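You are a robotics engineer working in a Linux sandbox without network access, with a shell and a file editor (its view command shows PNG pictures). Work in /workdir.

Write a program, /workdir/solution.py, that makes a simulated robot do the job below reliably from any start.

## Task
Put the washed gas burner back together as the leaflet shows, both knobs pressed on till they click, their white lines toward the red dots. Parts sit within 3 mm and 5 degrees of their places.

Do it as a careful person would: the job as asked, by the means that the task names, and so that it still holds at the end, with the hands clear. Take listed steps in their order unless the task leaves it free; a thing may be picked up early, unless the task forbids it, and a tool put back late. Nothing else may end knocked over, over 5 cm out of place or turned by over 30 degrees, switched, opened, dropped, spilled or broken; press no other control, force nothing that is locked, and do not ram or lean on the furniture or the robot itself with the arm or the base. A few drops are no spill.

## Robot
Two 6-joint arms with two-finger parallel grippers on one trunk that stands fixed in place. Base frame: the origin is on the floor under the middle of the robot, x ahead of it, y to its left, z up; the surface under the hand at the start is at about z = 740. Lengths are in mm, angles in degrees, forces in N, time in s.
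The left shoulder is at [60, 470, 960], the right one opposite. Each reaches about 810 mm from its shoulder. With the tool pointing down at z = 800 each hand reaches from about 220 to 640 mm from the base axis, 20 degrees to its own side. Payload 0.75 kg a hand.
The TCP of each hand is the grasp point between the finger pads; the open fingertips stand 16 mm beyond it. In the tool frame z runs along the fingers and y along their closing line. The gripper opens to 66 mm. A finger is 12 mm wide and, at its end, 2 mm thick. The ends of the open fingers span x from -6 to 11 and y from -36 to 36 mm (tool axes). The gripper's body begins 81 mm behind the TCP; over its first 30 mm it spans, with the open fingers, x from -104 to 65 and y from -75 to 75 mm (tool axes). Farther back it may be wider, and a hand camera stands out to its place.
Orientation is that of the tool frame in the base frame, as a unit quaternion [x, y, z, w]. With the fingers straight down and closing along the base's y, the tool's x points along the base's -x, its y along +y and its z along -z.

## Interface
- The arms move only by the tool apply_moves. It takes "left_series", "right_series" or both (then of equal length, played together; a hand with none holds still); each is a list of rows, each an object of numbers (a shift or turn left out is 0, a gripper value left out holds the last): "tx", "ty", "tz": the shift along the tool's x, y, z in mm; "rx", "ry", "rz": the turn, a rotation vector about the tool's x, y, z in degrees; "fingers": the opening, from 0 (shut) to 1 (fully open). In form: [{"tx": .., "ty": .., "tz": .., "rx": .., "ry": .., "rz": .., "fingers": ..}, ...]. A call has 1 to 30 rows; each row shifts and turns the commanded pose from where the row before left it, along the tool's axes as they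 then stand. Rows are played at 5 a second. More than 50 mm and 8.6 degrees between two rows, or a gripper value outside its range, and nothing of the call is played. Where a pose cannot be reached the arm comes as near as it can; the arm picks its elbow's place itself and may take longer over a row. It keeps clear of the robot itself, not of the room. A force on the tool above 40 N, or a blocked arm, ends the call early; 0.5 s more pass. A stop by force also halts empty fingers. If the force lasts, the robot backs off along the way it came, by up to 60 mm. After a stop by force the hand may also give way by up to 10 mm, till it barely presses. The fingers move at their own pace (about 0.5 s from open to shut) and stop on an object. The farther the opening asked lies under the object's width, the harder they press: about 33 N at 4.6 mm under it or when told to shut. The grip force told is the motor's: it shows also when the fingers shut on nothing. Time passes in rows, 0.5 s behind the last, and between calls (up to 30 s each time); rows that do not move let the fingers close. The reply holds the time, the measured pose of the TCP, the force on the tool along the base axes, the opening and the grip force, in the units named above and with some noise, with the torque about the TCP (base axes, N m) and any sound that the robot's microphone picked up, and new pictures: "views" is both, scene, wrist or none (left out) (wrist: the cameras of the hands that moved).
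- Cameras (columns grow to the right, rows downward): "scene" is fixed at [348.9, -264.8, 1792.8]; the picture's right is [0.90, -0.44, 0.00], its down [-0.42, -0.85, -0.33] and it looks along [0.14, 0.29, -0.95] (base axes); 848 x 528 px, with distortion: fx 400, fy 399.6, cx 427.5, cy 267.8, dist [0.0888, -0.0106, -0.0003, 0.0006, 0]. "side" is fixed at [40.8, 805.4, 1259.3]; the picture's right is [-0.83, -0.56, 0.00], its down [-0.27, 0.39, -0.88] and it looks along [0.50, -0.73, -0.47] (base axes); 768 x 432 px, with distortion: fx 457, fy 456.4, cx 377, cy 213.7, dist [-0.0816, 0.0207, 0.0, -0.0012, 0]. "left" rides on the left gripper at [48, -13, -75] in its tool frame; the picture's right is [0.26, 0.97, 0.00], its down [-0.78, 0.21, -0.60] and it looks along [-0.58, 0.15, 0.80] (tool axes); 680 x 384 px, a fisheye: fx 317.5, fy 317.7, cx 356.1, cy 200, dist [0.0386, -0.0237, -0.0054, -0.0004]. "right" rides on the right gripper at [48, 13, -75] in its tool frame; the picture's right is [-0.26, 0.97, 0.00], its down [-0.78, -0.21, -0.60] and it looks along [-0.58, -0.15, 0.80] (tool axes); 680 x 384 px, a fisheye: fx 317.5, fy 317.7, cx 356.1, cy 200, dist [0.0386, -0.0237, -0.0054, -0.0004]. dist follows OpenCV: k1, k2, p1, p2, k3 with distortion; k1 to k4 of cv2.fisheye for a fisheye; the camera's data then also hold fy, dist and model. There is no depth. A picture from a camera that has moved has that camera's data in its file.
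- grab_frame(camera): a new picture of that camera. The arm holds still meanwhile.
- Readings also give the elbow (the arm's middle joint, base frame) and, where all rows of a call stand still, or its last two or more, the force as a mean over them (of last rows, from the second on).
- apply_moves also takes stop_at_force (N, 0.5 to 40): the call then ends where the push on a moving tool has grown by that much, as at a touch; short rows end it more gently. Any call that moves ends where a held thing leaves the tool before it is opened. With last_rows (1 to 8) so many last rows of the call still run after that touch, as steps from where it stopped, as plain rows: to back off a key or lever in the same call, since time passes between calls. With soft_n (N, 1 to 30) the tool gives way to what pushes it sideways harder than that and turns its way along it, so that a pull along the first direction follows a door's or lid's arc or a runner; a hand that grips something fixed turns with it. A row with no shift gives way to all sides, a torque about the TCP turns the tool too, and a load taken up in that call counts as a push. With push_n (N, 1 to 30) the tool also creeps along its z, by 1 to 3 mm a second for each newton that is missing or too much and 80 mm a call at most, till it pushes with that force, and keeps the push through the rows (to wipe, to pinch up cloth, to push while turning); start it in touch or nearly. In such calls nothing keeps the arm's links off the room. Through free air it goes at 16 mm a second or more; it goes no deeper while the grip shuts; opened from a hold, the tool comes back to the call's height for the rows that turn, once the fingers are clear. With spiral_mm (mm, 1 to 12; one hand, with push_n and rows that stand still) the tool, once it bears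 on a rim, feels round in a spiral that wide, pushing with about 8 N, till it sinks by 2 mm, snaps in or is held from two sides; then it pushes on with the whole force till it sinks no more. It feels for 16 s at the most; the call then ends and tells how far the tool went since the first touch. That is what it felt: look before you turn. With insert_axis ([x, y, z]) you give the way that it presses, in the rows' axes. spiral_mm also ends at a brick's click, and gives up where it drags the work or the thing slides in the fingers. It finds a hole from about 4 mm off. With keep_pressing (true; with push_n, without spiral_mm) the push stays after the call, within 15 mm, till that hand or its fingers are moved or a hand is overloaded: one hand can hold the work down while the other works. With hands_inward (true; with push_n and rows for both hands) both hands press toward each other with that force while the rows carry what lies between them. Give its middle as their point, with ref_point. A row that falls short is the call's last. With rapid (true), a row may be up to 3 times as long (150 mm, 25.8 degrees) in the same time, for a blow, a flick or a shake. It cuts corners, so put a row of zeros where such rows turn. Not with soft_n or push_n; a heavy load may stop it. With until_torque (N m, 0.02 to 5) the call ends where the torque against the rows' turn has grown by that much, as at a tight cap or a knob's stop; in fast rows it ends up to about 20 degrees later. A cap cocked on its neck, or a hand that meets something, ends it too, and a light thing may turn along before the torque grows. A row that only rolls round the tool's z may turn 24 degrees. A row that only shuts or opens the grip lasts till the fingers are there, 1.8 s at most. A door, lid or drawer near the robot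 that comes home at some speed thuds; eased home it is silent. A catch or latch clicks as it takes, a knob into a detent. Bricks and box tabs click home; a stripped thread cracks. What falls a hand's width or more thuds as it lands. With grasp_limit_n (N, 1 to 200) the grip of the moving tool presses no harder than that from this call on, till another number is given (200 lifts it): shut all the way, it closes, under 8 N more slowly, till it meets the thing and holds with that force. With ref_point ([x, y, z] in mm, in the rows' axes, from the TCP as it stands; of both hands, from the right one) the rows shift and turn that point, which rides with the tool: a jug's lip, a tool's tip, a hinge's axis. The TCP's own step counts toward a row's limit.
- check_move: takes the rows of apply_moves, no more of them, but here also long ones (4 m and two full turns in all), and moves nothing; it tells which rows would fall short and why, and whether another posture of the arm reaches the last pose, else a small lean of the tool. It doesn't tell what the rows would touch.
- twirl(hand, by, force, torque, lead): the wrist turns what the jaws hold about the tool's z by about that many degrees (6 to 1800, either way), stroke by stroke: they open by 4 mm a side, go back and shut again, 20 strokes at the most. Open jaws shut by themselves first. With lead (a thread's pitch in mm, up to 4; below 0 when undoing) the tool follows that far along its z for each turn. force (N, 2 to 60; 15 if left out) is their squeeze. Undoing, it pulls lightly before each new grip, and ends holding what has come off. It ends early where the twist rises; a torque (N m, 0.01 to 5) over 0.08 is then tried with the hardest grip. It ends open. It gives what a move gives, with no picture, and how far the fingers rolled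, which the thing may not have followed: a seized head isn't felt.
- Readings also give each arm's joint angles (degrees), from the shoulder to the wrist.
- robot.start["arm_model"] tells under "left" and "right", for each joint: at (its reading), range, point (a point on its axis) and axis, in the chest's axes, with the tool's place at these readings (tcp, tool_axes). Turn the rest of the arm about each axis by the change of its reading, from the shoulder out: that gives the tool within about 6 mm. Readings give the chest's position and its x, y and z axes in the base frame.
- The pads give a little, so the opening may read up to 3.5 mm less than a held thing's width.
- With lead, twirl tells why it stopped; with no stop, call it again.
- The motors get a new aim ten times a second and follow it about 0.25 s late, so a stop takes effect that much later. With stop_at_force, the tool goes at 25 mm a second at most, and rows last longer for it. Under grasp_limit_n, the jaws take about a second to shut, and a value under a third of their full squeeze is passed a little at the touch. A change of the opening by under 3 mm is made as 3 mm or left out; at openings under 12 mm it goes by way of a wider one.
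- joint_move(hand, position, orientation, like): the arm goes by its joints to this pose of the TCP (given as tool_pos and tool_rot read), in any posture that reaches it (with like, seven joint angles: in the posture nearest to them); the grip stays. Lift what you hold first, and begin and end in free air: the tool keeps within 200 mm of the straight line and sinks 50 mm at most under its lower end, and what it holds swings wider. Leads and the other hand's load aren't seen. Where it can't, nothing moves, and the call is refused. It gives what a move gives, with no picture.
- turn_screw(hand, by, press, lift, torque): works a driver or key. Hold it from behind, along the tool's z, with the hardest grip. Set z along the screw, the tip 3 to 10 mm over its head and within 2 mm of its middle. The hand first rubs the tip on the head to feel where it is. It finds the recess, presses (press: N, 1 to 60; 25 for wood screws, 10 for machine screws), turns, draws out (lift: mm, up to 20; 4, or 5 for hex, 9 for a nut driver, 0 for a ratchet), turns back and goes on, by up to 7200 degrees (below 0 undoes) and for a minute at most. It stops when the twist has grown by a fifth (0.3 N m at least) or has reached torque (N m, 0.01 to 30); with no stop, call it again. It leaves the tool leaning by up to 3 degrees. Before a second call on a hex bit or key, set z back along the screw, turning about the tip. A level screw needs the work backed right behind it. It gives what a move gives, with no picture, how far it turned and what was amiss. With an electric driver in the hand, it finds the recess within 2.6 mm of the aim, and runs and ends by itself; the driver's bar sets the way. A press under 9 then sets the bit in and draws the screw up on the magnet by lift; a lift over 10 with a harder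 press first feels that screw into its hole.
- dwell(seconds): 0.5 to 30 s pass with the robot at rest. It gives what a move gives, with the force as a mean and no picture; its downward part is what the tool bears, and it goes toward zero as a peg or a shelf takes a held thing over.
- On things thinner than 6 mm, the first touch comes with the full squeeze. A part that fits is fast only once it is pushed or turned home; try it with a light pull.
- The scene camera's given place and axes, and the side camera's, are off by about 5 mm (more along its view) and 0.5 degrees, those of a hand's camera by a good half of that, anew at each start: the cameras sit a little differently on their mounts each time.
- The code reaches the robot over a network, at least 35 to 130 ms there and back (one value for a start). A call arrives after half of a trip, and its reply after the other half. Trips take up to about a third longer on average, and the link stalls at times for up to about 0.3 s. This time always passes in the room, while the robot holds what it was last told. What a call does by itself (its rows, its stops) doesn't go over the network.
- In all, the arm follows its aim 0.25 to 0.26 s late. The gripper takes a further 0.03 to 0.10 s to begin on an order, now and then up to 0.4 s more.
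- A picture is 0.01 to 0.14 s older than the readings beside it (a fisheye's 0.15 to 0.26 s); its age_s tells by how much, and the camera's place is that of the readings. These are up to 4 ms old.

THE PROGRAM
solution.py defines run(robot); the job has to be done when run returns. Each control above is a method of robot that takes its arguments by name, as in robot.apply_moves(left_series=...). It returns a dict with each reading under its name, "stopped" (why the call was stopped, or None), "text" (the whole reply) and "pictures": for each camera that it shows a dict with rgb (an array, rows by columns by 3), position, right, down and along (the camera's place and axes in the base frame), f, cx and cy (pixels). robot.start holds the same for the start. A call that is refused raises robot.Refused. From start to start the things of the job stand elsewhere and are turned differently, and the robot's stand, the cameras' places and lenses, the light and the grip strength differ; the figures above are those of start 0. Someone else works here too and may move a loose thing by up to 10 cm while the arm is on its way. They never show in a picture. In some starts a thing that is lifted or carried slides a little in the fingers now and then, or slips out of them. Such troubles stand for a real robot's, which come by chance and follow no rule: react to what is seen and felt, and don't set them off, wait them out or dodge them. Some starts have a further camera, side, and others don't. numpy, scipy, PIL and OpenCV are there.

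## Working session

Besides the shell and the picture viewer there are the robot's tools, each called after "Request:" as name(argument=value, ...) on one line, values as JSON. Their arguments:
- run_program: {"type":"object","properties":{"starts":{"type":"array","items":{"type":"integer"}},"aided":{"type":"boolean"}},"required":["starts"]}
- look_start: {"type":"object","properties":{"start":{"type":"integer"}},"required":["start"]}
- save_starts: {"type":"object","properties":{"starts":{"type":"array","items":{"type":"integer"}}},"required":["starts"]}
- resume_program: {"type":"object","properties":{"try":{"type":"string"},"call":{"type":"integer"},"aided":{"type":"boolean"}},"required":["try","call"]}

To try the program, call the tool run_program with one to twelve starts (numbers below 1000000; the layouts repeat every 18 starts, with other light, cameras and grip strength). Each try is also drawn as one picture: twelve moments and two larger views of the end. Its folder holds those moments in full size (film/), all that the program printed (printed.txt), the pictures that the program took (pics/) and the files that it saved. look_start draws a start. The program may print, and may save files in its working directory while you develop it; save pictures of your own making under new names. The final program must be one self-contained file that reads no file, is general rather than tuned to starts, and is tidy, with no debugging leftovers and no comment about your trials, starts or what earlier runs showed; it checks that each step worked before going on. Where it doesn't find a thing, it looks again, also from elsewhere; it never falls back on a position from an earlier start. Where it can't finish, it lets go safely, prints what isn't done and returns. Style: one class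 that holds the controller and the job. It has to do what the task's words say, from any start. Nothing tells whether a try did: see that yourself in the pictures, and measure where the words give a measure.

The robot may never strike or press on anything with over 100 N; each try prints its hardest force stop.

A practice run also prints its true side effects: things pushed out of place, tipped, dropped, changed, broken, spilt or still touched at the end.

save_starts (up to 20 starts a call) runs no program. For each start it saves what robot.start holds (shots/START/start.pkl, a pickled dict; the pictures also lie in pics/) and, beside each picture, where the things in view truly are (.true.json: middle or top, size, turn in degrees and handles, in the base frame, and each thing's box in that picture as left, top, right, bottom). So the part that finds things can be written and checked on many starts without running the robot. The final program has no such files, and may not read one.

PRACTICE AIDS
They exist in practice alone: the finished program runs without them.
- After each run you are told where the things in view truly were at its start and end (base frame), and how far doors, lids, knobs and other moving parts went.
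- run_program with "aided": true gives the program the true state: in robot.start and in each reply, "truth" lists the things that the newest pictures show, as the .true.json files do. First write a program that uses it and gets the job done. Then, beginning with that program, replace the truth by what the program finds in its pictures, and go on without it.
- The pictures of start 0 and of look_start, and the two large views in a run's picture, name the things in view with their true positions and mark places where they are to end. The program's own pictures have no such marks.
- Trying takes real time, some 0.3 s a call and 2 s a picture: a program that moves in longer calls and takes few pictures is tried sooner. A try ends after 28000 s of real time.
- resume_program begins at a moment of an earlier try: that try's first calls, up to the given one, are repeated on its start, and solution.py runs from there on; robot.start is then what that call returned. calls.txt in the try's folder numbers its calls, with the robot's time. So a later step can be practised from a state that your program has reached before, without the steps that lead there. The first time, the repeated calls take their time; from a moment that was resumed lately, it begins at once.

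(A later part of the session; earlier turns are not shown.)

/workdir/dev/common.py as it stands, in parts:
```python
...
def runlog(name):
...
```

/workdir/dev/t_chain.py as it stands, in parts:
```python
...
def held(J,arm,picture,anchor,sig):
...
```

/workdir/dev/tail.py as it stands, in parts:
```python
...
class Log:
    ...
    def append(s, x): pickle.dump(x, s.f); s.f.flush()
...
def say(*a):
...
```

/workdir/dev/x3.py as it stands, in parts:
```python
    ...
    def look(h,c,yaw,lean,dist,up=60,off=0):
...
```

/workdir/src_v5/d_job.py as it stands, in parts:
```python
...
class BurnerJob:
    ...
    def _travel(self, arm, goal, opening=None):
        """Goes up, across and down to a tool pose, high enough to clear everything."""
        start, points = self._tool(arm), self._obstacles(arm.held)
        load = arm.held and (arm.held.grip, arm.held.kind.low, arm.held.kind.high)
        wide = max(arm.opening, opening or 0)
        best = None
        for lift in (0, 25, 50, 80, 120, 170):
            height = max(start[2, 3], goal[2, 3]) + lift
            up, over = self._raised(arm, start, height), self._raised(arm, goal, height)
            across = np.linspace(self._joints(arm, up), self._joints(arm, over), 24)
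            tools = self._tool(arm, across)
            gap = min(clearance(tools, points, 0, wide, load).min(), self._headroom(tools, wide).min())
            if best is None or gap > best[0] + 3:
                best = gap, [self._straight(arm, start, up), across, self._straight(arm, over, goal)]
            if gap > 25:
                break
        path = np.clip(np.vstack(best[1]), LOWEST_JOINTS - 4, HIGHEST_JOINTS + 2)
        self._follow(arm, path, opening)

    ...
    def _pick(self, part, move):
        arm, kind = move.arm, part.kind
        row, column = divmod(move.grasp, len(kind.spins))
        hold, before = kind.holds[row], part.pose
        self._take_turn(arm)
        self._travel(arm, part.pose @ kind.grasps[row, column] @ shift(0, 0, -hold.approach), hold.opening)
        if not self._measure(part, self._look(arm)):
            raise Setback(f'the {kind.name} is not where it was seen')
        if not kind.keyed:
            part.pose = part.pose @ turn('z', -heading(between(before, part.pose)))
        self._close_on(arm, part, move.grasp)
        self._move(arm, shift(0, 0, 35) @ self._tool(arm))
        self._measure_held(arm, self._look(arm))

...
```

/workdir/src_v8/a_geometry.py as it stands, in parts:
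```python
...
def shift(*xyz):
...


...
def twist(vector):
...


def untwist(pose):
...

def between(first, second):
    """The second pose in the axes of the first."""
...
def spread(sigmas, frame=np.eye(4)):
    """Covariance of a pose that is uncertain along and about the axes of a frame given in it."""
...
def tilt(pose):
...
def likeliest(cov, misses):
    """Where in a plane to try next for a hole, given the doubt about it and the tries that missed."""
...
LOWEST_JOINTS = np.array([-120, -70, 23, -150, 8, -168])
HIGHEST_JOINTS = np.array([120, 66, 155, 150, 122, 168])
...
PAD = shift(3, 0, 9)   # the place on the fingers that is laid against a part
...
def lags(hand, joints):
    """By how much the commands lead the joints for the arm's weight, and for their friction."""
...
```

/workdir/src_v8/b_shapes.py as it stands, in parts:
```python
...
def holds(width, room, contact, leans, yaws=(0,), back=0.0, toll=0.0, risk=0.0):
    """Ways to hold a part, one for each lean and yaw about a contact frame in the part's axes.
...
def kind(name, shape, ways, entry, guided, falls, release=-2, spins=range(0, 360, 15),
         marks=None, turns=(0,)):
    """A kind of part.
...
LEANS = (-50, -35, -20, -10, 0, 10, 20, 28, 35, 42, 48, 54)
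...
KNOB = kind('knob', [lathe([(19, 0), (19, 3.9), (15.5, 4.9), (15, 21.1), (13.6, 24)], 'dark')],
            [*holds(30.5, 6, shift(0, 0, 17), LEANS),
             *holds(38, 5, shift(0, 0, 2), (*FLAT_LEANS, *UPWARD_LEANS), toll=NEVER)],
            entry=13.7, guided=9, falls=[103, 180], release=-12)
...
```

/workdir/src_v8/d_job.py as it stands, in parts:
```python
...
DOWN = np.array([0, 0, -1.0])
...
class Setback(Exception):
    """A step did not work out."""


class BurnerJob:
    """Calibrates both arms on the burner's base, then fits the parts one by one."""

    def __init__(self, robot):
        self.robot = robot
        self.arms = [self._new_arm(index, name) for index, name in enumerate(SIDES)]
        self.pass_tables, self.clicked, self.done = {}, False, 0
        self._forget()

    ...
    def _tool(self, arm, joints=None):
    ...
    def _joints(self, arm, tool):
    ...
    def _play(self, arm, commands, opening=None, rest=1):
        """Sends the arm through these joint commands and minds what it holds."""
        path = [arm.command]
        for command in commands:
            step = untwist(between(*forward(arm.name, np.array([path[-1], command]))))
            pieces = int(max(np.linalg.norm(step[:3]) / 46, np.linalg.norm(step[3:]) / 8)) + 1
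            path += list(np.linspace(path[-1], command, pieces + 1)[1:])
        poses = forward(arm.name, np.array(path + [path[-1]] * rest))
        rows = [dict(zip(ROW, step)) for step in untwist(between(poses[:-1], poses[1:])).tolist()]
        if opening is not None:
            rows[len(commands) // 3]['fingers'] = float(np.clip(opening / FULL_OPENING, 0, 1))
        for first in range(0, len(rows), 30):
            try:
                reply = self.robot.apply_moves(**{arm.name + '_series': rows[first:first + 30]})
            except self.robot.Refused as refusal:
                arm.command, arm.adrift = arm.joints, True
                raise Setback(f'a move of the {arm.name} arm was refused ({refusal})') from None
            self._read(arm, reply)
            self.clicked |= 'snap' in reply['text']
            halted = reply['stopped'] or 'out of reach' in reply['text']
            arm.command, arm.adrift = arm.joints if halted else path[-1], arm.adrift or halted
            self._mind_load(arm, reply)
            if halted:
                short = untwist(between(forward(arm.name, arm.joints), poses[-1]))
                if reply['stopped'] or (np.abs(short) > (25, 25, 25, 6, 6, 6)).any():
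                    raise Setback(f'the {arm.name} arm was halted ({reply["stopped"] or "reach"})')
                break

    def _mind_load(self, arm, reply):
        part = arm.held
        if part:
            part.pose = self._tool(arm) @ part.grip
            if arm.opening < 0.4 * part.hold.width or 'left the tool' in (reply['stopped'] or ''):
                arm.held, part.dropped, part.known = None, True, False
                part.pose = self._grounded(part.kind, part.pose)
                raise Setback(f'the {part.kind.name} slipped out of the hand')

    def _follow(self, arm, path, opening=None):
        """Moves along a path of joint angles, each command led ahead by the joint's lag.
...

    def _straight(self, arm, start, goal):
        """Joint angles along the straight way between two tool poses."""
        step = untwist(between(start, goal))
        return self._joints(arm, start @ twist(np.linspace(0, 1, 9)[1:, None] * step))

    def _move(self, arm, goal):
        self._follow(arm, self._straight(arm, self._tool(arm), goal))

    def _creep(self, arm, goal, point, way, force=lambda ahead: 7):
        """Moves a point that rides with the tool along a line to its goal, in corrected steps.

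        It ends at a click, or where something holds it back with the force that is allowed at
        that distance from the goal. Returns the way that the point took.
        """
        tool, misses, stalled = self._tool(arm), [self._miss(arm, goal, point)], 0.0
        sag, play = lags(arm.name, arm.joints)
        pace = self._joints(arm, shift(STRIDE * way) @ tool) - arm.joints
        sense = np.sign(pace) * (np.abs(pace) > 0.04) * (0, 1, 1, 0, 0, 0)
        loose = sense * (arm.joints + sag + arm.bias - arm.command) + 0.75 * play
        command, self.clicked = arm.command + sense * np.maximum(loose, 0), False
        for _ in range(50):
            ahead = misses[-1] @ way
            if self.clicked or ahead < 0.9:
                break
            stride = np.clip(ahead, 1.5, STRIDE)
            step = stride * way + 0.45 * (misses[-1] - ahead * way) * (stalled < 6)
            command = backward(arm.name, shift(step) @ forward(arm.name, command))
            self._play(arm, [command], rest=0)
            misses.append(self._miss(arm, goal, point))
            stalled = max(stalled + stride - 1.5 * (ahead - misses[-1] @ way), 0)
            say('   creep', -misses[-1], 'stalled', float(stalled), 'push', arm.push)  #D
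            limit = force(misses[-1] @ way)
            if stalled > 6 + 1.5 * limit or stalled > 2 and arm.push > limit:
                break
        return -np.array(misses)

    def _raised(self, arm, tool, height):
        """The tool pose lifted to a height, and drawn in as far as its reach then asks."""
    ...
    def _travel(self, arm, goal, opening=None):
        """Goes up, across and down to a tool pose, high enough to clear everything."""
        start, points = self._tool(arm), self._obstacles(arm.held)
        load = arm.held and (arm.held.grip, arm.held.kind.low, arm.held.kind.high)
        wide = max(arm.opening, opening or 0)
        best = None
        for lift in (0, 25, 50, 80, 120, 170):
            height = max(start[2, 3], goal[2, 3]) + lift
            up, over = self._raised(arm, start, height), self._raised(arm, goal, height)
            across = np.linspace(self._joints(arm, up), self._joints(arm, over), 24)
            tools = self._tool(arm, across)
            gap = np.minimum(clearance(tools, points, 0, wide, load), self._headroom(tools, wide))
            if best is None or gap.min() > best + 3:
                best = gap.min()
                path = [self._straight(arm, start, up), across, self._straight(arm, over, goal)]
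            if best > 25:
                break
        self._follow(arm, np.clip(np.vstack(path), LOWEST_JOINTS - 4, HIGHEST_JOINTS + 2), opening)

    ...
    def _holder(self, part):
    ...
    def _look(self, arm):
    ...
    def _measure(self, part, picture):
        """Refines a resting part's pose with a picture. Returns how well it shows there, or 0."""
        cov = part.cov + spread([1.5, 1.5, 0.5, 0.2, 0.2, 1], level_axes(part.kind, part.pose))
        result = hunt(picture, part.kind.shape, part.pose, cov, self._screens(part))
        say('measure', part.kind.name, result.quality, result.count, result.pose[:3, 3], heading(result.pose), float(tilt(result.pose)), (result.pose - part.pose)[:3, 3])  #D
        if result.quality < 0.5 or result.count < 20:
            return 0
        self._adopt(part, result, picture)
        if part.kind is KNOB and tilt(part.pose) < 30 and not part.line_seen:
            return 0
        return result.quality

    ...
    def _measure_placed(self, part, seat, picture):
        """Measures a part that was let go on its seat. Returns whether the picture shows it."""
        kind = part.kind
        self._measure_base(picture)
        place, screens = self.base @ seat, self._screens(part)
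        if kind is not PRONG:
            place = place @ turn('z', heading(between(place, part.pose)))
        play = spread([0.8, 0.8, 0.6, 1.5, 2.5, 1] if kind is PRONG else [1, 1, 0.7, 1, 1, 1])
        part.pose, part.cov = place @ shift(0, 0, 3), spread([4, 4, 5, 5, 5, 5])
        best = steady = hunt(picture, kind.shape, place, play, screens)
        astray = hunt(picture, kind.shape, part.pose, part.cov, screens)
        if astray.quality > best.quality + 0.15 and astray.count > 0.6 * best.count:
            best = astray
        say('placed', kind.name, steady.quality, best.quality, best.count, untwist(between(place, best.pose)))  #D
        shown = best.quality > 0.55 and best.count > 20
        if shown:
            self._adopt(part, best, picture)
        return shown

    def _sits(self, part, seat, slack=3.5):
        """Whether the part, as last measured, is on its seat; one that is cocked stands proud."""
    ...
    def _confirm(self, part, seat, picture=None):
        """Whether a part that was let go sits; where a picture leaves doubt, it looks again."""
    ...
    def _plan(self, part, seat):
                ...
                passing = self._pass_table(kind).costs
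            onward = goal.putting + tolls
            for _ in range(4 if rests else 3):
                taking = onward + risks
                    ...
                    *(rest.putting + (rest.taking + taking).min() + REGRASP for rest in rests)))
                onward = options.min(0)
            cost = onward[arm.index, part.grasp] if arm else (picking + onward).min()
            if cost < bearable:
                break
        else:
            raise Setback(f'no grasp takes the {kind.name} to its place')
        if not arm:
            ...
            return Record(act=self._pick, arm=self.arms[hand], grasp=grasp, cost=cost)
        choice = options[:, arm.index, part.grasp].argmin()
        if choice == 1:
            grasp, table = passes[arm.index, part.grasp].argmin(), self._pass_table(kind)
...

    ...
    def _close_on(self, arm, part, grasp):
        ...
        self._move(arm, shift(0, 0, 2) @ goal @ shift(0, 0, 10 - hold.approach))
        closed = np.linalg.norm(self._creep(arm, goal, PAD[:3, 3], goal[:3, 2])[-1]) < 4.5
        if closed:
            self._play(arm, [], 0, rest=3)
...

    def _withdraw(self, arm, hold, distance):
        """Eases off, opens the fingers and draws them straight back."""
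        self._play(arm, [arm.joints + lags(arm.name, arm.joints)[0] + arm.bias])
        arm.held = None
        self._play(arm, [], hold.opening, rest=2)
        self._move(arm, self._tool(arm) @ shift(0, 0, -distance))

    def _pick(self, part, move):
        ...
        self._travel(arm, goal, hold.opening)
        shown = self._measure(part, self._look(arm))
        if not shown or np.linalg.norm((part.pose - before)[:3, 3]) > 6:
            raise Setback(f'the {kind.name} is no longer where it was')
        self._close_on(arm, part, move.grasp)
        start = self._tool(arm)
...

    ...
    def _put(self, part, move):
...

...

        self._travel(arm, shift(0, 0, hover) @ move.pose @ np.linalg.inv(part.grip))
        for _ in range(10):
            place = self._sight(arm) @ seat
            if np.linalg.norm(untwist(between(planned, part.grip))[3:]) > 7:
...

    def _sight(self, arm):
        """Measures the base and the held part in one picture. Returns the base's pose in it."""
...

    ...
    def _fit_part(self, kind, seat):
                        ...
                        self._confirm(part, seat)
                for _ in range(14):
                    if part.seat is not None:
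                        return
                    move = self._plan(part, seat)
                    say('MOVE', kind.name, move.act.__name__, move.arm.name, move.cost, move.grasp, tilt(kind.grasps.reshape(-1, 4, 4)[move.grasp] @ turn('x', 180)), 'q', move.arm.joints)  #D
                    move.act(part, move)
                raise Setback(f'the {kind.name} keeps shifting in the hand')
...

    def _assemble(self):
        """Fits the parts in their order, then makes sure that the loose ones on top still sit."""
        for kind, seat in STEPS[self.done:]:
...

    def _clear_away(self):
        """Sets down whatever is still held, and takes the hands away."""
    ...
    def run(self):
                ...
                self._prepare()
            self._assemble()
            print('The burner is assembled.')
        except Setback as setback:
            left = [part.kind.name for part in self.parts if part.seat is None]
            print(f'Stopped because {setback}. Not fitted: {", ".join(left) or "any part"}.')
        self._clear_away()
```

```bash
cd /workdir; grep -n "halted" runs/020_start14/notes.txt | head -3; n=$(grep "halted" runs/020_start14/notes.txt | head -1 | awk '{print $1}'); dev/n 020_start14 $((n-32)) $((n+6))
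```

```text
1462:1054  1728 SETBACK the right arm was halted (stopped in row 1 (right hand): the force on the tool passed its limit at 40 N (the readings are from after the stop); the commanded pose is now the measured one)
1465:1055  1730 SETBACK the right arm was halted (stopped in row 4 (right hand): the force on the tool passed its limit at 40 N (the readings are from after the stop); the commanded pose is now the measured one)
1468:1056  1732 SETBACK the right arm was halted (stopped in row 4 (right hand): the force on the tool passed its limit at 40 N (the readings are from after the stop); the commanded pose is now the measured one)
1022 1686 creep [-4.78 -6.94 9. ] stalled 0.00 push -2.40
1023 1687 creep [-3.46 -5.55 6.31] stalled 0.00 push -2.70
1024 1688 creep [-2.44 -3.51 3.76] stalled 0.00 push -2.10
1025 1688 creep [-1.59 -2.07 1.52] stalled 0.00 push -2.60
1026 1689 creep [-0.09 -0.3 -0.45] stalled 0.00 push -3.80
1027 1691 closed 29.00 30.50
1034 1704 held 0.88 0.88 76 [-0.86 2. 0.66 1.03 0.28 -0.01] opening 29.00
1034 1704 MOVE knob _put right 5.28 42 35.00 q [58.12 12.23 81.38 -9. 42.87 97.5 ]
1036 1711 base right 1.00 67 [ 0.31 1.43 0.55 0.14 -0.04 0. ]
1036 1711 held 0.96 0.96 77 [-0.04 -0.41 0.11 0.36 0.07 0.02] opening 29.00
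1038 1714 creep [-0.98 -3.34 31.19] stalled 0.00 push 0.00
1039 1715 creep [-0.97 -2.93 28.26] stalled 0.00 push 0.30
1040 1715 creep [ 0.16 -0.97 25.45] stalled 0.00 push 0.00
1041 1716 creep [ 0.06 -0.55 23.93] stalled 0.73 push 3.00
1042 1717 creep [-0.21 -0.13 20.17] stalled 0.00 push 1.50
1043 1718 creep [ 0.18 0.16 18.61] stalled 0.66 push 3.00
1044 1719 creep [-0.07 0.55 18.03] stalled 2.79 push 3.50
1045 1720 creep [ 0.24 0.31 13.43] stalled 0.00 push 2.20
1046 1720 creep [ 0.22 0.53 13.09] stalled 2.49 push 9.00
1047 1721 creep [ 0.35 0.62 13.01] stalled 5.37 push 11.70
1048 1722 creep [ 0.36 0.72 12.91] stalled 8.22 push 12.90
1049 1723 creep [ 0.42 0.78 12.83] stalled 11.10 push 15.40
1050 1724 creep [ 0.46 1.05 12.53] stalled 13.66 push 17.90
1051 1724 creep [ 0.37 1.36 12.37] stalled 16.41 push 18.20
1052 1725 creep [ 0.4 1.68 12.06] stalled 18.95 push 20.00
1053 1726 creep [ 0.51 2.37 11.82] stalled 21.58 push 22.00
1054 1728 !! ['heard: snap', 'stops so far: 1, the hardest at 40 N', 'stopped in row 1 (right hand): the force on the tool passed its limit at 40 N (the readings are from
1054 1728 SETBACK the right arm was halted (stopped in row 1 (right hand): the force on the tool passed its limit at 40 N (the readings are from after the stop); the comm
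1054 1728 MOVE knob _put right 9.55 42 35.00 q [ 66.07 64.78 32.51 15.49 53.22 150.9 ]
1055 1730 !! ['stops so far: 2, the hardest at 40 N', 'stopped in row 4 (right hand): the force on the tool passed its limit at 40 N (the readings are from after the stop
1055 1730 SETBACK the right arm was halted (stopped in row 4 (right hand): the force on the tool passed its limit at 40 N (the readings are from after the stop); the comm
1055 1730 MOVE knob _set_down right 10.30 42 35.00 q [ 66.13 64.21 33.48 15.31 52.97 151.1 ]
1056 1732 !! ['stops so far: 3, the hardest at 40 N', 'stopped in row 4 (right hand): the force on the tool passed its limit at 40 N (the readings are from after the stop
1056 1732 SETBACK the right arm was halted (stopped in row 4 (right hand): the force on the tool passed its limit at 40 N (the readings are from after the stop); the comm
1056 1732 MOVE knob _set_down right 10.30 42 35.00 q [ 66.19 63.84 34.27 15.2 52.3 151.2 ]
1057 1735 !! ['stops so far: 4, the hardest at 40 N', 'stopped in row 5 (right hand): the force on the tool passed its limit at 40 N (the readings are from after the stop
1057 1735 SETBACK the right arm was halted (stopped in row 5 (right hand): the force on the tool passed its limit at 40 N (the readings are from after the stop); the comm
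1057 1735 MOVE knob _set_down right 10.30 42 35.00 q [ 66.29 63.67 34.5 14.8 52.41 151.5 ]
1058 1738 !! ['stops so far: 5, the hardest at 40 N', 'stopped in row 4 (right hand): the force on the tool passed its limit at 40 N (the readings are from after the stop
1058 1738 SETBACK the right arm was halted (stopped in row 4 (right hand): the force on the tool passed its limit at 40 N (the readings are from after the stop); the comm
1058 1738 MOVE knob _set_down right 10.30 42 35.00 q [ 66.35 63.51 34.83 14.61 52.13 151.7 ]
1059 1740 !! ['stops so far: 6, the hardest at 40 N', 'stopped in row 6 (right hand): the force on the tool passed its limit at 40 N (the readings are from after the stop
1059 1740 SETBACK the right arm was halted (stopped in row 6 (right hand): the force on the tool passed its limit at 40 N (the readings are from after the stop); the comm
1059 1740 MOVE knob _set_down right 10.30 42 35.00 q [ 66.41 63.47 34.8 14.3 52.31 152. ]
1060 1744 !! ['stops so far: 7, the hardest at 40 N', 'stopped in row 6 (right hand): the force on the tool passed its limit at 40 N (the readings are from after the stop
1060 1744 SETBACK the right arm was halted (stopped in row 6 (right hand): the force on the tool passed its limit at 40 N (the readings are from after the stop); the comm
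1060 1744 MOVE knob _set_down right 10.30 42 35.00 q [ 66.56 63. 35.54 13.69 52.35 152.5 ]
```

```bash
cd /workdir; for d in runs/020_* runs/019_*; do grep -B3 "snap" $d/notes.txt | grep -E "creep|snap" | sed 's/  */ /g' | cut -c1-100 | tr '\n' '|' | sed 's/stalled/st/g; s/creep//g' | cut -c1-600; echo; done; grep -h "snap" -A1 runs/020_*/notes.txt | grep creep | sed 's/  */ /g'
```

```text
1078 1862  [-0.04 1.01 11.44] st 5.25 push 11.20|1079 1863  [ 0.06 1.06 11.27] st 7.99 push 12.60|1080 1864  [ 0.05 1.26 11.25] st 10.96 push 14.00|1081 1865 !! ['heard: snap']|1220 2122  [-0.15 7.09 10.55] st 31.83 push 25.50|1221 2123  [ 0.27 8.45 10.41] st 34.62 push 22.20|1222 2124 !! ['heard: snap', 'stops so far: 1, the hardest at 43 N']|1274 2196  [ 0.5 -0.57 13.06] st 0.60 push 6.40|1275 2197  [ 1.02 -0.45 12.62] st 2.94 push 14.60|1276 2197 !! ['heard: snap', 'stops so far: 1, the hardest at 43 N']|

 926 1493  [ 0.64 0.4 14.38] st 1.94 push 6.60| 927 1494  [ 1.53 1.04 13.93] st 4.27 push 10.60| 928 1494  [ 1.86 1.2 13.67] st 6.87 push 15.70| 929 1495 !! ['heard: snap']| 970 1552  [ 1.2 -0.48 12.08] st 9.13 push 18.20| 971 1553  [ 1.02 -1.13 11.46] st 11.20 push 18.30| 972 1554  [ 1.75 -1.24 9.99] st 11.99 push 19.10| 973 1554 !! ['heard: snap']|


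 899 1514  [ 1.72 -2.28 11.86] st 16.97 push 21.80| 900 1514  [ 1.74 -2.31 11.67] st 19.68 push 22.10| 901 1515  [ 1.87 -2.45 11.57] st 22.54 push 24.60| 902 1516 !! ['heard: snap']|1017 1698  [ 0.1 -0.77 11.85] st 7.32 push 15.70|1018 1699  [ 0.21 -0.78 11.73] st 10.13 push 19.30|1019 1700  [ 0.74 -1.05 11.08] st 12.17 push 20.00|1020 1700 !! ['heard: snap']|

 953 1518  [ 0.97 0.03 13.84] st 0.00 push 3.10| 954 1519  [ 1.23 -0.59 12.44] st 0.90 push 7.00| 955 1519  [ 1.3 -0.66 11.53] st 2.53 push 11.70| 956 1520 !! ['heard: snap']|1051 1724  [ 0.37 1.36 12.37] st 16.41 push 18.20|1052 1725  [ 0.4 1.68 12.06] st 18.95 push 20.00|1053 1726  [ 0.51 2.37 11.82] st 21.58 push 22.00|1054 1728 !! ['heard: snap', 'stops so far: 1, the hardest at 40 N', 'stopped in row 1 (right hand):|


 837 1407  [ 0.78 -0.17 11.63] st 4.30 push 12.50| 838 1408  [ 0.86 -0.27 11.32] st 6.84 push 16.70| 839 1409  [ 0.94 -0.31 11.31] st 9.82 push 18.20| 840 1410 !! ['heard: snap']| 875 1457  [ 0.37 0.3 13.25] st 0.00 push 3.50| 876 1458  [ 0.3 0.1 11.97] st 1.09 push 7.00| 877 1458  [ 0.44 0.04 11.86] st 3.92 push 11.60| 878 1459 !! ['heard: snap']|


 847 1311  [ 0.07 -1.14 13.43] st 10.73 push 16.60| 848 1312  [ 0.16 -1.26 13.21] st 13.39 push 19.50| 849 1312  [ 0.23 -1.65 12.92] st 15.96 push 20.10| 850 1313 !! ['heard: snap']| 907 1403  [ 0.05 -0.05 13.72] st 1.21 push 7.10| 908 1404  [ 0.17 -0.09 13.43] st 3.77 push 11.40| 909 1404  [ 0.22 -0.69 12.32] st 5.11 push 15.90| 910 1405 !! ['heard: snap']|

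1099 1944  [ 1.14 0.57 11.44] st 11.08 push 19.00|1100 1945  [ 1.34 0.66 11.28] st 13.83 push 20.70|1101 1946  [ 1.33 0.75 11.28] st 16.84 push 22.20|1102 1946 !! ['heard: snap']|


 806 1073  [ 0.99 -0.34 -0.58] st 2.86 push 9.80| 807 1074  [ 1.27 -0.42 -0.77] st 5.58 push 15.90| 808 1075  [ 1.43 -0.5 -0.83] st 8.49 push 18.70| 809 1076 !! ['heard: snap']| 845 1122  [ 0.13 -0.18 0.2 ] st 0.00 push 3.90| 846 1123  [ 0.67 -0.65 0.02] st 2.73 push 10.00| 847 1123  [ 0.65 -0.56 -0.49] st 4.96 push 14.10| 848 1124 !! ['heard: snap']|


1007 1435  [ 1.04 -1.22 -0.87] st 18.79 push 20.20|1008 1436  [ 1.22 -1.27 -0.96] st 21.65 push 22.60|1009 1437  [ 1.42 -1.43 -1.16] st 24.35 push 25.60|1010 1438 !! ['heard: snap']|1063 1502  [ 1.18 0.03 -0.23] st 4.56 push 11.20|1064 1503  [ 1.39 -0.02 -0.51] st 7.13 push 13.20|1065 1504  [ 1.7 -0.24 -0.9 ] st 9.56 push 16.20|1066 1505 !! ['heard: snap']|

1043 1375  [ 0.8 -0.98 1.36] st 10.68 push 16.10|1044 1376  [ 0.98 -0.99 1.15] st 13.37 push 18.50|1045 1377  [ 0.97 -1.02 1.12] st 16.32 push 20.90|1046 1378 !! ['heard: snap']|1136 1469  [ 0.27 -2.12 -0.34] st 4.04 push 12.90|1137 1470  [ 0.31 -2.25 -0.45] st 6.87 push 16.00|1138 1470  [ 0.26 -2.3 -0.56] st 9.71 push 18.90|1139 1471 !! ['heard: snap']|


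 730 1090  [ 0.62 0.27 -0.88] st 1.04 push 5.10| 731 1091  [ 0.93 -0.05 -1.29] st 3.43 push 12.10| 732 1092  [ 1.16 -0.12 -1.31] st 6.40 push 14.20| 733 1092 !! ['heard: snap']| 769 1140  [0.13 0.03 0.15] st 0.00 push 6.40| 770 1141  [ 0.46 -0.21 -0.02] st 2.75 push 10.20| 771 1142  [ 0.64 -0.31 -0.13] st 5.58 push 16.70| 772 1142 !! ['heard: snap']|

 836 1116  [ 0.79 -1.15 1.03] st 11.73 push 15.00| 837 1117  [ 0.86 -1.47 0.87] st 14.48 push 18.40| 838 1117  [ 0.82 -2. 0.9 ] st 17.52 push 21.00| 839 1118 !! ['heard: snap']| 878 1170  [ 0.52 -0.28 0.64] st 2.59 push 8.80| 879 1170  [ 0.8 -0.27 0.35] st 5.15 push 14.30| 880 1171  [ 0.88 -0.39 0.2 ] st 7.92 push 17.90| 881 1172 !! ['heard: snap']|

1081 1865 creep [-0.07 0.92 10.54] stalled 12.90 push 15.00
1222 2124 creep [-0.58 13.58 8.26] stalled 34.39 push 20.60
1276 2197 creep [ 0.71 -0.06 11.51] stalled 4.28 push 16.70
 929 1495 creep [ 2.12 1.66 13.06] stalled 8.97 push 19.20
 973 1554 creep [ 1.73 -0.61 9.03] stalled 13.55 push 23.40
 902 1516 creep [ 2.03 -1.86 10.58] stalled 24.05 push 28.30
1020 1700 creep [ 0.55 -0.72 9.95] stalled 13.47 push 23.00
 956 1520 creep [ 1.44 -0.9 10.56] stalled 4.07 push 13.50
 840 1410 creep [ 0.98 -0.37 11.19] stalled 12.64 push 21.70
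 878 1459 creep [ 0.22 0.13 10.43] stalled 4.78 push 17.40
 850 1313 creep [ 0.01 -1.61 11.39] stalled 16.67 push 20.40
 910 1405 creep [-0.62 -1.1 11.6 ] stalled 7.03 push 15.60
1102 1946 creep [ 1.45 0.31 10.07] stalled 18.02 push 24.70
```

```bash
cd /workdir; python - <<'E'
import re
p='src/d_job.py'; s=open(p).read()
def rep(a,b,cnt=1):
    global s
    assert s.count(a)==cnt,(a,s.count(a))
    s=s.replace(a,b)
rep('''    """A step did not work out."""

''','''    """A step did not work out."""


class Halt(Setback):
    """An arm was stopped on its way."""

''')
rep("self.pass_tables, self.clicked, self.done = {}, False, 0","self.pass_tables, self.done = {}, 0")
rep('''            self.clicked |= 'snap' in reply['text']
''','')
rep('''raise Setback(f'the {arm.name} arm was halted ({reply["stopped"] or "reach"})')''','''raise Halt(f'the {arm.name} arm was halted ({reply["stopped"] or "reach"})')''')
rep('''            part.pose = self._tool(arm) @ part.grip
            if arm.opening < 0.4''','''            part.pose = self._tool(arm) @ part.grip
            part.clicked |= part.kind is KNOB and 'snap' in reply['text']
            if arm.opening < 0.4''')
rep('''    def _straight(self, arm, start, goal):
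        """Joint angles along the straight way between two tool poses."""
        step = untwist(between(start, goal))
        return self._joints(arm, start @ twist(np.linspace(0, 1, 9)[1:, None] * step))

    def _move(self, arm, goal):
        self._follow(arm, self._straight(arm, self._tool(arm), goal))
''','''    def _straight(self, arm, joints, goal):
        """Joint angles along the straight way from a posture to a tool pose, within their range."""
        start = self._tool(arm, joints)
        tools = start @ twist(np.linspace(0, 1, 9)[1:, None] * untwist(between(start, goal)))
        path = np.unwrap(np.vstack([joints, self._joints(arm, tools)]), period=360, axis=0)
        return np.clip(path, LOWEST_JOINTS - 4, HIGHEST_JOINTS + 2)

    def _move(self, arm, goal):
        self._follow(arm, self._straight(arm, arm.joints, goal)[1:])
''')
rep('''        command, self.clicked = arm.command + sense * np.maximum(loose, 0), False
        for _ in range(50):
            ahead = misses[-1] @ way
            if self.clicked or ahead < 0.9:
                break
''','''        command = arm.command + sense * np.maximum(loose, 0)
        for _ in range(50):
            ahead = misses[-1] @ way
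            if ahead < 0.9 or arm.held and arm.held.clicked:
                break
''')
rep('''            self._play(arm, [command], rest=0)
            misses.append''','''            try:
                self._play(arm, [command], rest=0)
            except Halt:
                stalled = np.inf
            misses.append''')
rep('''            up, over = self._raised(arm, start, height), self._raised(arm, goal, height)
            across = np.linspace(self._joints(arm, up), self._joints(arm, over), 24)
''','''            up = self._straight(arm, arm.joints, self._raised(arm, start, height))
            down = self._straight(arm, self._joints(arm, goal), self._raised(arm, goal, height))
            across = np.linspace(up[-1], down[-1], 24)
''')
rep('''                best = gap.min()
                path = [self._straight(arm, start, up), across, self._straight(arm, over, goal)]
''','''                best, path = gap.min(), np.vstack([up[1:], across, down[-2::-1]])
''')
rep("self._follow(arm, np.clip(np.vstack(path), LOWEST_JOINTS - 4, HIGHEST_JOINTS + 2), opening)","self._follow(arm, path, opening)")
rep("part.pose, part.cov = place @ shift(0, 0, 3), spread([4, 4, 5, 5, 5, 5])","part.pose, part.cov = place @ shift(0, 0, 1.5), spread([4, 4, 5, 5, 5, 5])")
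open(p,'w').write(s)
E
python -c "import numpy; print(numpy.__version__)"; grep -n "did not close" runs/020_start8/notes.txt | head; cat dev/lib.py | head -30
```

```text
2.3.5
1060: 662  1177 SETBACK the fingers did not close on the pan prong
1287: 804  1445 SETBACK the fingers did not close on the pan prong
import sys,pickle,glob,time,json,os
import numpy as np,cv2
from PIL import Image
np.set_printoptions(precision=2,suppress=True,linewidth=190)
say=lambda *a: None
exec(''.join(open(f).read() for f in sorted(glob.glob('/workdir/src/[a-d]_*.py'))))
from common import load,truth,save,tile,runlog,pics
def reading(L,i):
    while 'left_tool_pos' not in L[i][2]: i-=1
    return L[i][2]
def toolpose(r,h):
    T=shift(r[h+'_tool_pos']); T[:3,:3]=Rotation.from_quat(r[h+'_tool_rot']).as_matrix(); return T
def show(pic,fits=(),z=1,gamma=0.7,mask=True):
    im=(255*np.clip(pic.rgb/255.,0,1)**gamma).astype(np.uint8)
    if mask: im[cv2.Canny(pic.free*255,50,100)>0]=(0,128,255)
    im=cv2.resize(im,None,fx=z,fy=z,interpolation=cv2.INTER_CUBIC)
    for f in fits:
        if f.count:
            for u,g in zip(f.uv,f.good):
                x,y=np.round((u+0.5)*z-0.5).astype(int); cv2.circle(im,(int(x),int(y)),0 if z<3 else 1,(0,255,0) if g else (255,0,255),-1)
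    return im
def overlay(im,pic,shape,pose,z=1,col=(0,255,0)):
    S=outline(pic,shape,pose,2); uv=project(pic,apply(between(pic.pose,pose),S.points))
    for u in uv:
        x,y=np.round((u+0.5)*z-0.5).astype(int); cv2.circle(im,(int(x),int(y)),0,col,-1)
NAMES={'drip bowl':BOWL,'mixer tube':TUBE,'burner head':HEAD,'flame ring':RING,'burner crown':CROWN,'burner cap':CAP,'pan prong':PRONG,'gas knob':KNOB}
def true_things(TH):
    out=[];B=None
    for t in TH:
        n=t['name']
```

```bash
cd /workdir; dev/n 020_start8 645 663; dev/n 020_start8 790 805
```

```text
 645 1155 tray 0.97 107 [-0.02 -0.58]
 645 1155 measure pan prong 0.88 95 [ 579.17 -300.64 744.46] -86.65 1.89 [ 0.16 -0.03 -0.22]
 645 1155 measure pan prong 1.00 60 [ 569.06 -200.83 744.52] -87.48 2.48 [-0.93 0.22 -0.21]
 645 1155 MOVE pan prong _pick right 17.89 122 20.00 q [ 35.48 32.9 75.37 -23.81 69.28 84.3 ]
 648 1164 measure pan prong 0.98 107 [ 578.76 -299.8 744.73] -85.38 1.84 [-0.4 0.84 0.26]
 650 1167 creep [-1.12 7.22 20.03] stalled 1.18 push -1.50
 651 1167 creep [-1.26 6.86 16.96] stalled 0.00 push -1.10
 652 1168 creep [-1.21 4.33 13.38] stalled 0.00 push -1.50
 653 1169 creep [-0.35 4.55 13.26] stalled 2.91 push -1.20
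 654 1170 creep [ 0.33 3.51 10.63] stalled 1.63 push -0.80
 655 1170 creep [0.66 3.74 9.65] stalled 3.38 push -0.10
 656 1171 creep [0.59 2.35 6.33] stalled 0.98 push -1.80
 657 1172 creep [0.54 2.28 5.03] stalled 2.14 push -0.20
 658 1173 creep [0.69 1.21 1.21] stalled 0.00 push -1.00
 659 1174 creep [-1.38 -0.95 -4.52] stalled 0.00 push -2.20
 662 1177 SETBACK the fingers did not close on the pan prong
 790 1425 creep [-9.9 -7.09 18.38] stalled 0.41 push 3.50
 791 1426 creep [-7.75 -6.36 16.7 ] stalled 0.00 push 3.80
 792 1427 creep [-7.2 -6.32 13.48] stalled 0.00 push 4.20
 793 1427 creep [-6.67 -5.36 11.19] stalled 0.00 push 3.90
 794 1428 creep [-5.83 -4.45 8.37] stalled 0.00 push 4.90
 795 1429 creep [-5.02 -3.02 4.6 ] stalled 0.00 push 3.70
 796 1430 creep [-3.6 -1.79 1. ] stalled 0.00 push 2.20
 797 1430 creep [-0.48 -2.53 -4.46] stalled 0.00 push -2.30
 804 1445 SETBACK the fingers did not close on the pan prong
 804 1445 MOVE pan prong _pass right 12.77 147 120.00 q [-33.29 -14.91 115.81 0. 79.21 -3.4 ]
```

```bash
cd /workdir; python - <<'E'
p='src/d_job.py'; s=open(p).read()
def rep(a,b,cnt=1):
    global s
    assert s.count(a)==cnt,(a,s.count(a))
    s=s.replace(a,b)
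rep('''        closed = np.linalg.norm(self._creep(arm, goal, PAD[:3, 3], goal[:3, 2])[-1]) < 4.5
''','''        miss = self._creep(arm, goal, PAD[:3, 3], goal[:3, 2])[-1] @ goal[:3, :3]
        closed = np.hypot(*miss[:2]) < 4.5 and -4.5 < miss[2] < 7
''')
rep('''        self._play(arm, [arm.joints + lags(arm.name, arm.joints)[0] + arm.bias])
        arm.held = None
''','''        arm.held = None
        with suppress(Halt):
            self._play(arm, [arm.joints + lags(arm.name, arm.joints)[0] + arm.bias])
''')
rep('''        shown = self._measure(part, self._look(arm))
        if not shown or np.linalg.norm((part.pose - before)[:3, 3]) > 6:
            raise Setback(f'the {kind.name} is no longer where it was')
''','''        if not self._measure(part, self._look(arm)):
            raise Setback(f'the {kind.name} is no longer where it was')
        if (np.linalg.norm(untwist(between(before, part.pose)).reshape(2, 3), axis=1) > 7).any():
            return
''')
a=s.index("        for _ in range(10):\n            place = self._sight(arm) @ seat"); b=s.index("    def _sight(self")
s=s[:a]+'''        while not part.clicked:
            if len(misses) == 10:
                raise Setback(f'the {kind.name} does not go in')
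            place = self._sight(arm) @ seat
            if np.linalg.norm(untwist(between(planned, part.grip))[3:]) > 7 or self._blind(part):
                return
            doubt = 2 * place[:2, :3] @ part.cov[:3, :3] @ place[:2, :3].T + np.eye(2)
            aim = likeliest(doubt * (1 + 0.3 * len(misses)), misses)
            goal = shift(*aim, 0) @ place @ np.linalg.inv(part.grip)
            self._move(arm, shift(0, 0, hover) @ goal)
            goal = shift(0, 0, kind.release) @ goal
            track = self._creep(arm, goal, part.grip[:3, 3], DOWN, force)
            height = track[-1, 2] + kind.release
            say('inserted', len(misses), aim, untwist(between(place, part.pose)), part.clicked)  #D
            if part.clicked or kind is not KNOB and height < kind.guided:
                self._sight(arm)
                if part.clicked or self._sits(part, seat, kind.guided):
                    break
            misses.append(aim + track[np.argmax(track[:, 2] < track[-1, 2] + 2), :2])
            with suppress(Halt):
                self._move(arm, shift(0, 0, hover - height) @ self._tool(arm))
        self._withdraw(arm, part.hold, part.hold.approach)
        if not self._confirm(part, seat, self._look(arm)):
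            raise Setback(f'the {kind.name} is not seen on its seat')

    @staticmethod
    def _blind(part):
        """Whether the part is a knob whose white line did not show at the last look."""
        return part.kind is KNOB and not part.line_seen

'''+s[b:]
rep('''        if part.kind is KNOB and tilt(part.pose) < 30 and not part.line_seen:
''','''        if self._blind(part) and tilt(part.pose) < 30:
''')
rep('''                onward = options.min(0)
            cost = onward[arm.index, part.grasp] if arm else (picking + onward).min()
''','''                onward = options.min(0)
            if arm:
                choices = options[:, arm.index, part.grasp]
                choices[0] = np.inf if self._blind(part) else choices[0]
            cost = (choices if arm else picking + onward).min()
''')
rep('''        choice = options[:, arm.index, part.grasp].argmin()
''','''        choice = choices.argmin()
''')
rep('''                for _ in range(14):
                    if part.seat is not None:
                        return
''','''                for _ in range(14):
                    if part.clicked and part.seat is None:
                        self._give_up_on(part, seat)
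                    if part.seat is not None:
                        return
''')
rep('''    def _assemble(self):
''','''    def _give_up_on(self, part, seat):
        """Leaves a knob as it is: once it has clicked, it can't be pulled off to try again."""
        arm = self._holder(part)
        if arm:
            self._withdraw(arm, part.hold, part.hold.approach)
        part.seat = seat
        self.flaws.append('a knob has clicked on, but it is not seen to point at its red dot')

    def _assemble(self):
''')
rep("self.pass_tables, self.done = {}, 0","self.pass_tables, self.done, self.flaws = {}, 0, []")
rep('''            self._assemble()
            print('The burner is assembled.')
        except Setback as setback:
            left = [part.kind.name for part in self.parts if part.seat is None]
            print(f'Stopped because {setback}. Not fitted: {", ".join(left) or "any part"}.')
        self._clear_away()
''','''            self._assemble()
        except Setback as setback:
            left = [part.kind.name for part in self.parts if part.seat is None]
            self.flaws.append(f'{setback}; not fitted: {", ".join(left) or "any part"}')
        self._clear_away()
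        print(f'Not done: {"; ".join(self.flaws)}.' if self.flaws else 'The burner is assembled.')
''')
open(p,'w').write(s)
p='src/b_shapes.py'; s=open(p).read()
rep('''            [*holds(30.5, 6, shift(0, 0, 17), LEANS),
''','''            [*(way for lean in LEANS
               for way in holds(30.5, 6, shift(0, 0, 17), [lean], toll=(lean / 24) ** 6)),
''')
open(p,'w').write(s)
E
Z=1 C=2 dev/p 020_start15 476 482 725 727 820 816
```

```text
(no output)
```

View /workdir/v/f.png

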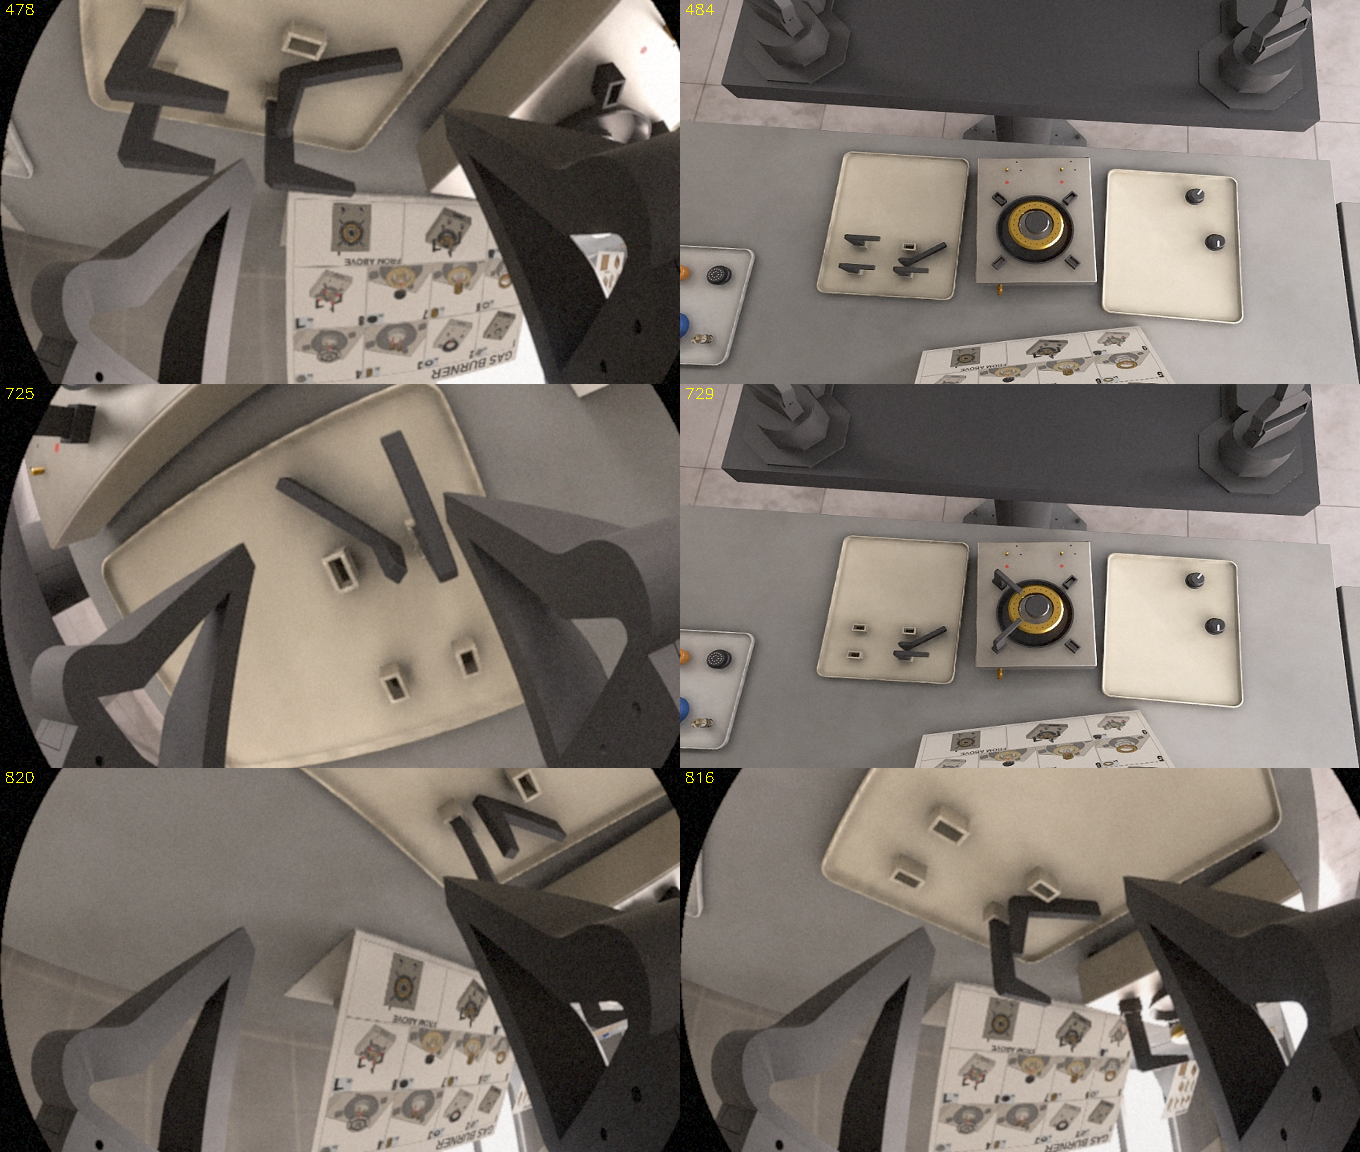

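```bash
cd /workdir; Z=1 C=2 dev/p 020_start11 805 809 989 991; dev/x <<'E'
for s,n in ((11,809),(15,484)):
    L=runlog('020_start%d'%s)
    while not L[n][2].get('pictures'): n+=1
    for t in L[n][2]['truth']:
        if t['name']=='pan prong': print(s,n,{k:v for k,v in t.items() if k!='name'})
E
```

```text
11 811 {'centre': [640.0, 14.0, 856.0], 'size': [66.0, 9.0, 93.0], 'yaw': -44.0, 'tilt': 1, 'foot_top_z': [809.0, 903.0]}
11 811 {'centre': [675.0, -188.0, 789.0], 'size': [66.0, 9.0, 93.0], 'yaw': -96.0, 'tilt': 4, 'foot_top_z': [741.0, 838.0]}
11 811 {'centre': [536.0, 14.0, 855.0], 'size': [66.0, 9.0, 93.0], 'yaw': -134.0, 'tilt': 4, 'foot_top_z': [807.0, 904.0]}
11 811 {'centre': [655.0, -233.0, 755.0], 'size': [66.0, 9.0, 93.0], 'yaw': -89.0, 'tilt': 61, 'foot_top_z': [703.0, 806.0]}
15 484 {'centre': [519.0, -161.0, 777.0], 'size': [66.0, 9.0, 93.0], 'yaw': -82.0, 'tilt': 90, 'foot_top_z': [744.0, 810.0]}
15 484 {'centre': [565.0, -170.0, 790.0], 'size': [66.0, 9.0, 93.0], 'yaw': -90.0, 'tilt': 2, 'foot_top_z': [742.0, 838.0]}
15 484 {'centre': [505.0, -270.0, 790.0], 'size': [66.0, 9.0, 93.0], 'yaw': -90.0, 'tilt': 2, 'foot_top_z': [742.0, 838.0]}
15 484 {'centre': [565.0, -270.0, 790.0], 'size': [66.0, 9.0, 93.0], 'yaw': -90.0, 'tilt': 2, 'foot_top_z': [742.0, 838.0]}
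```

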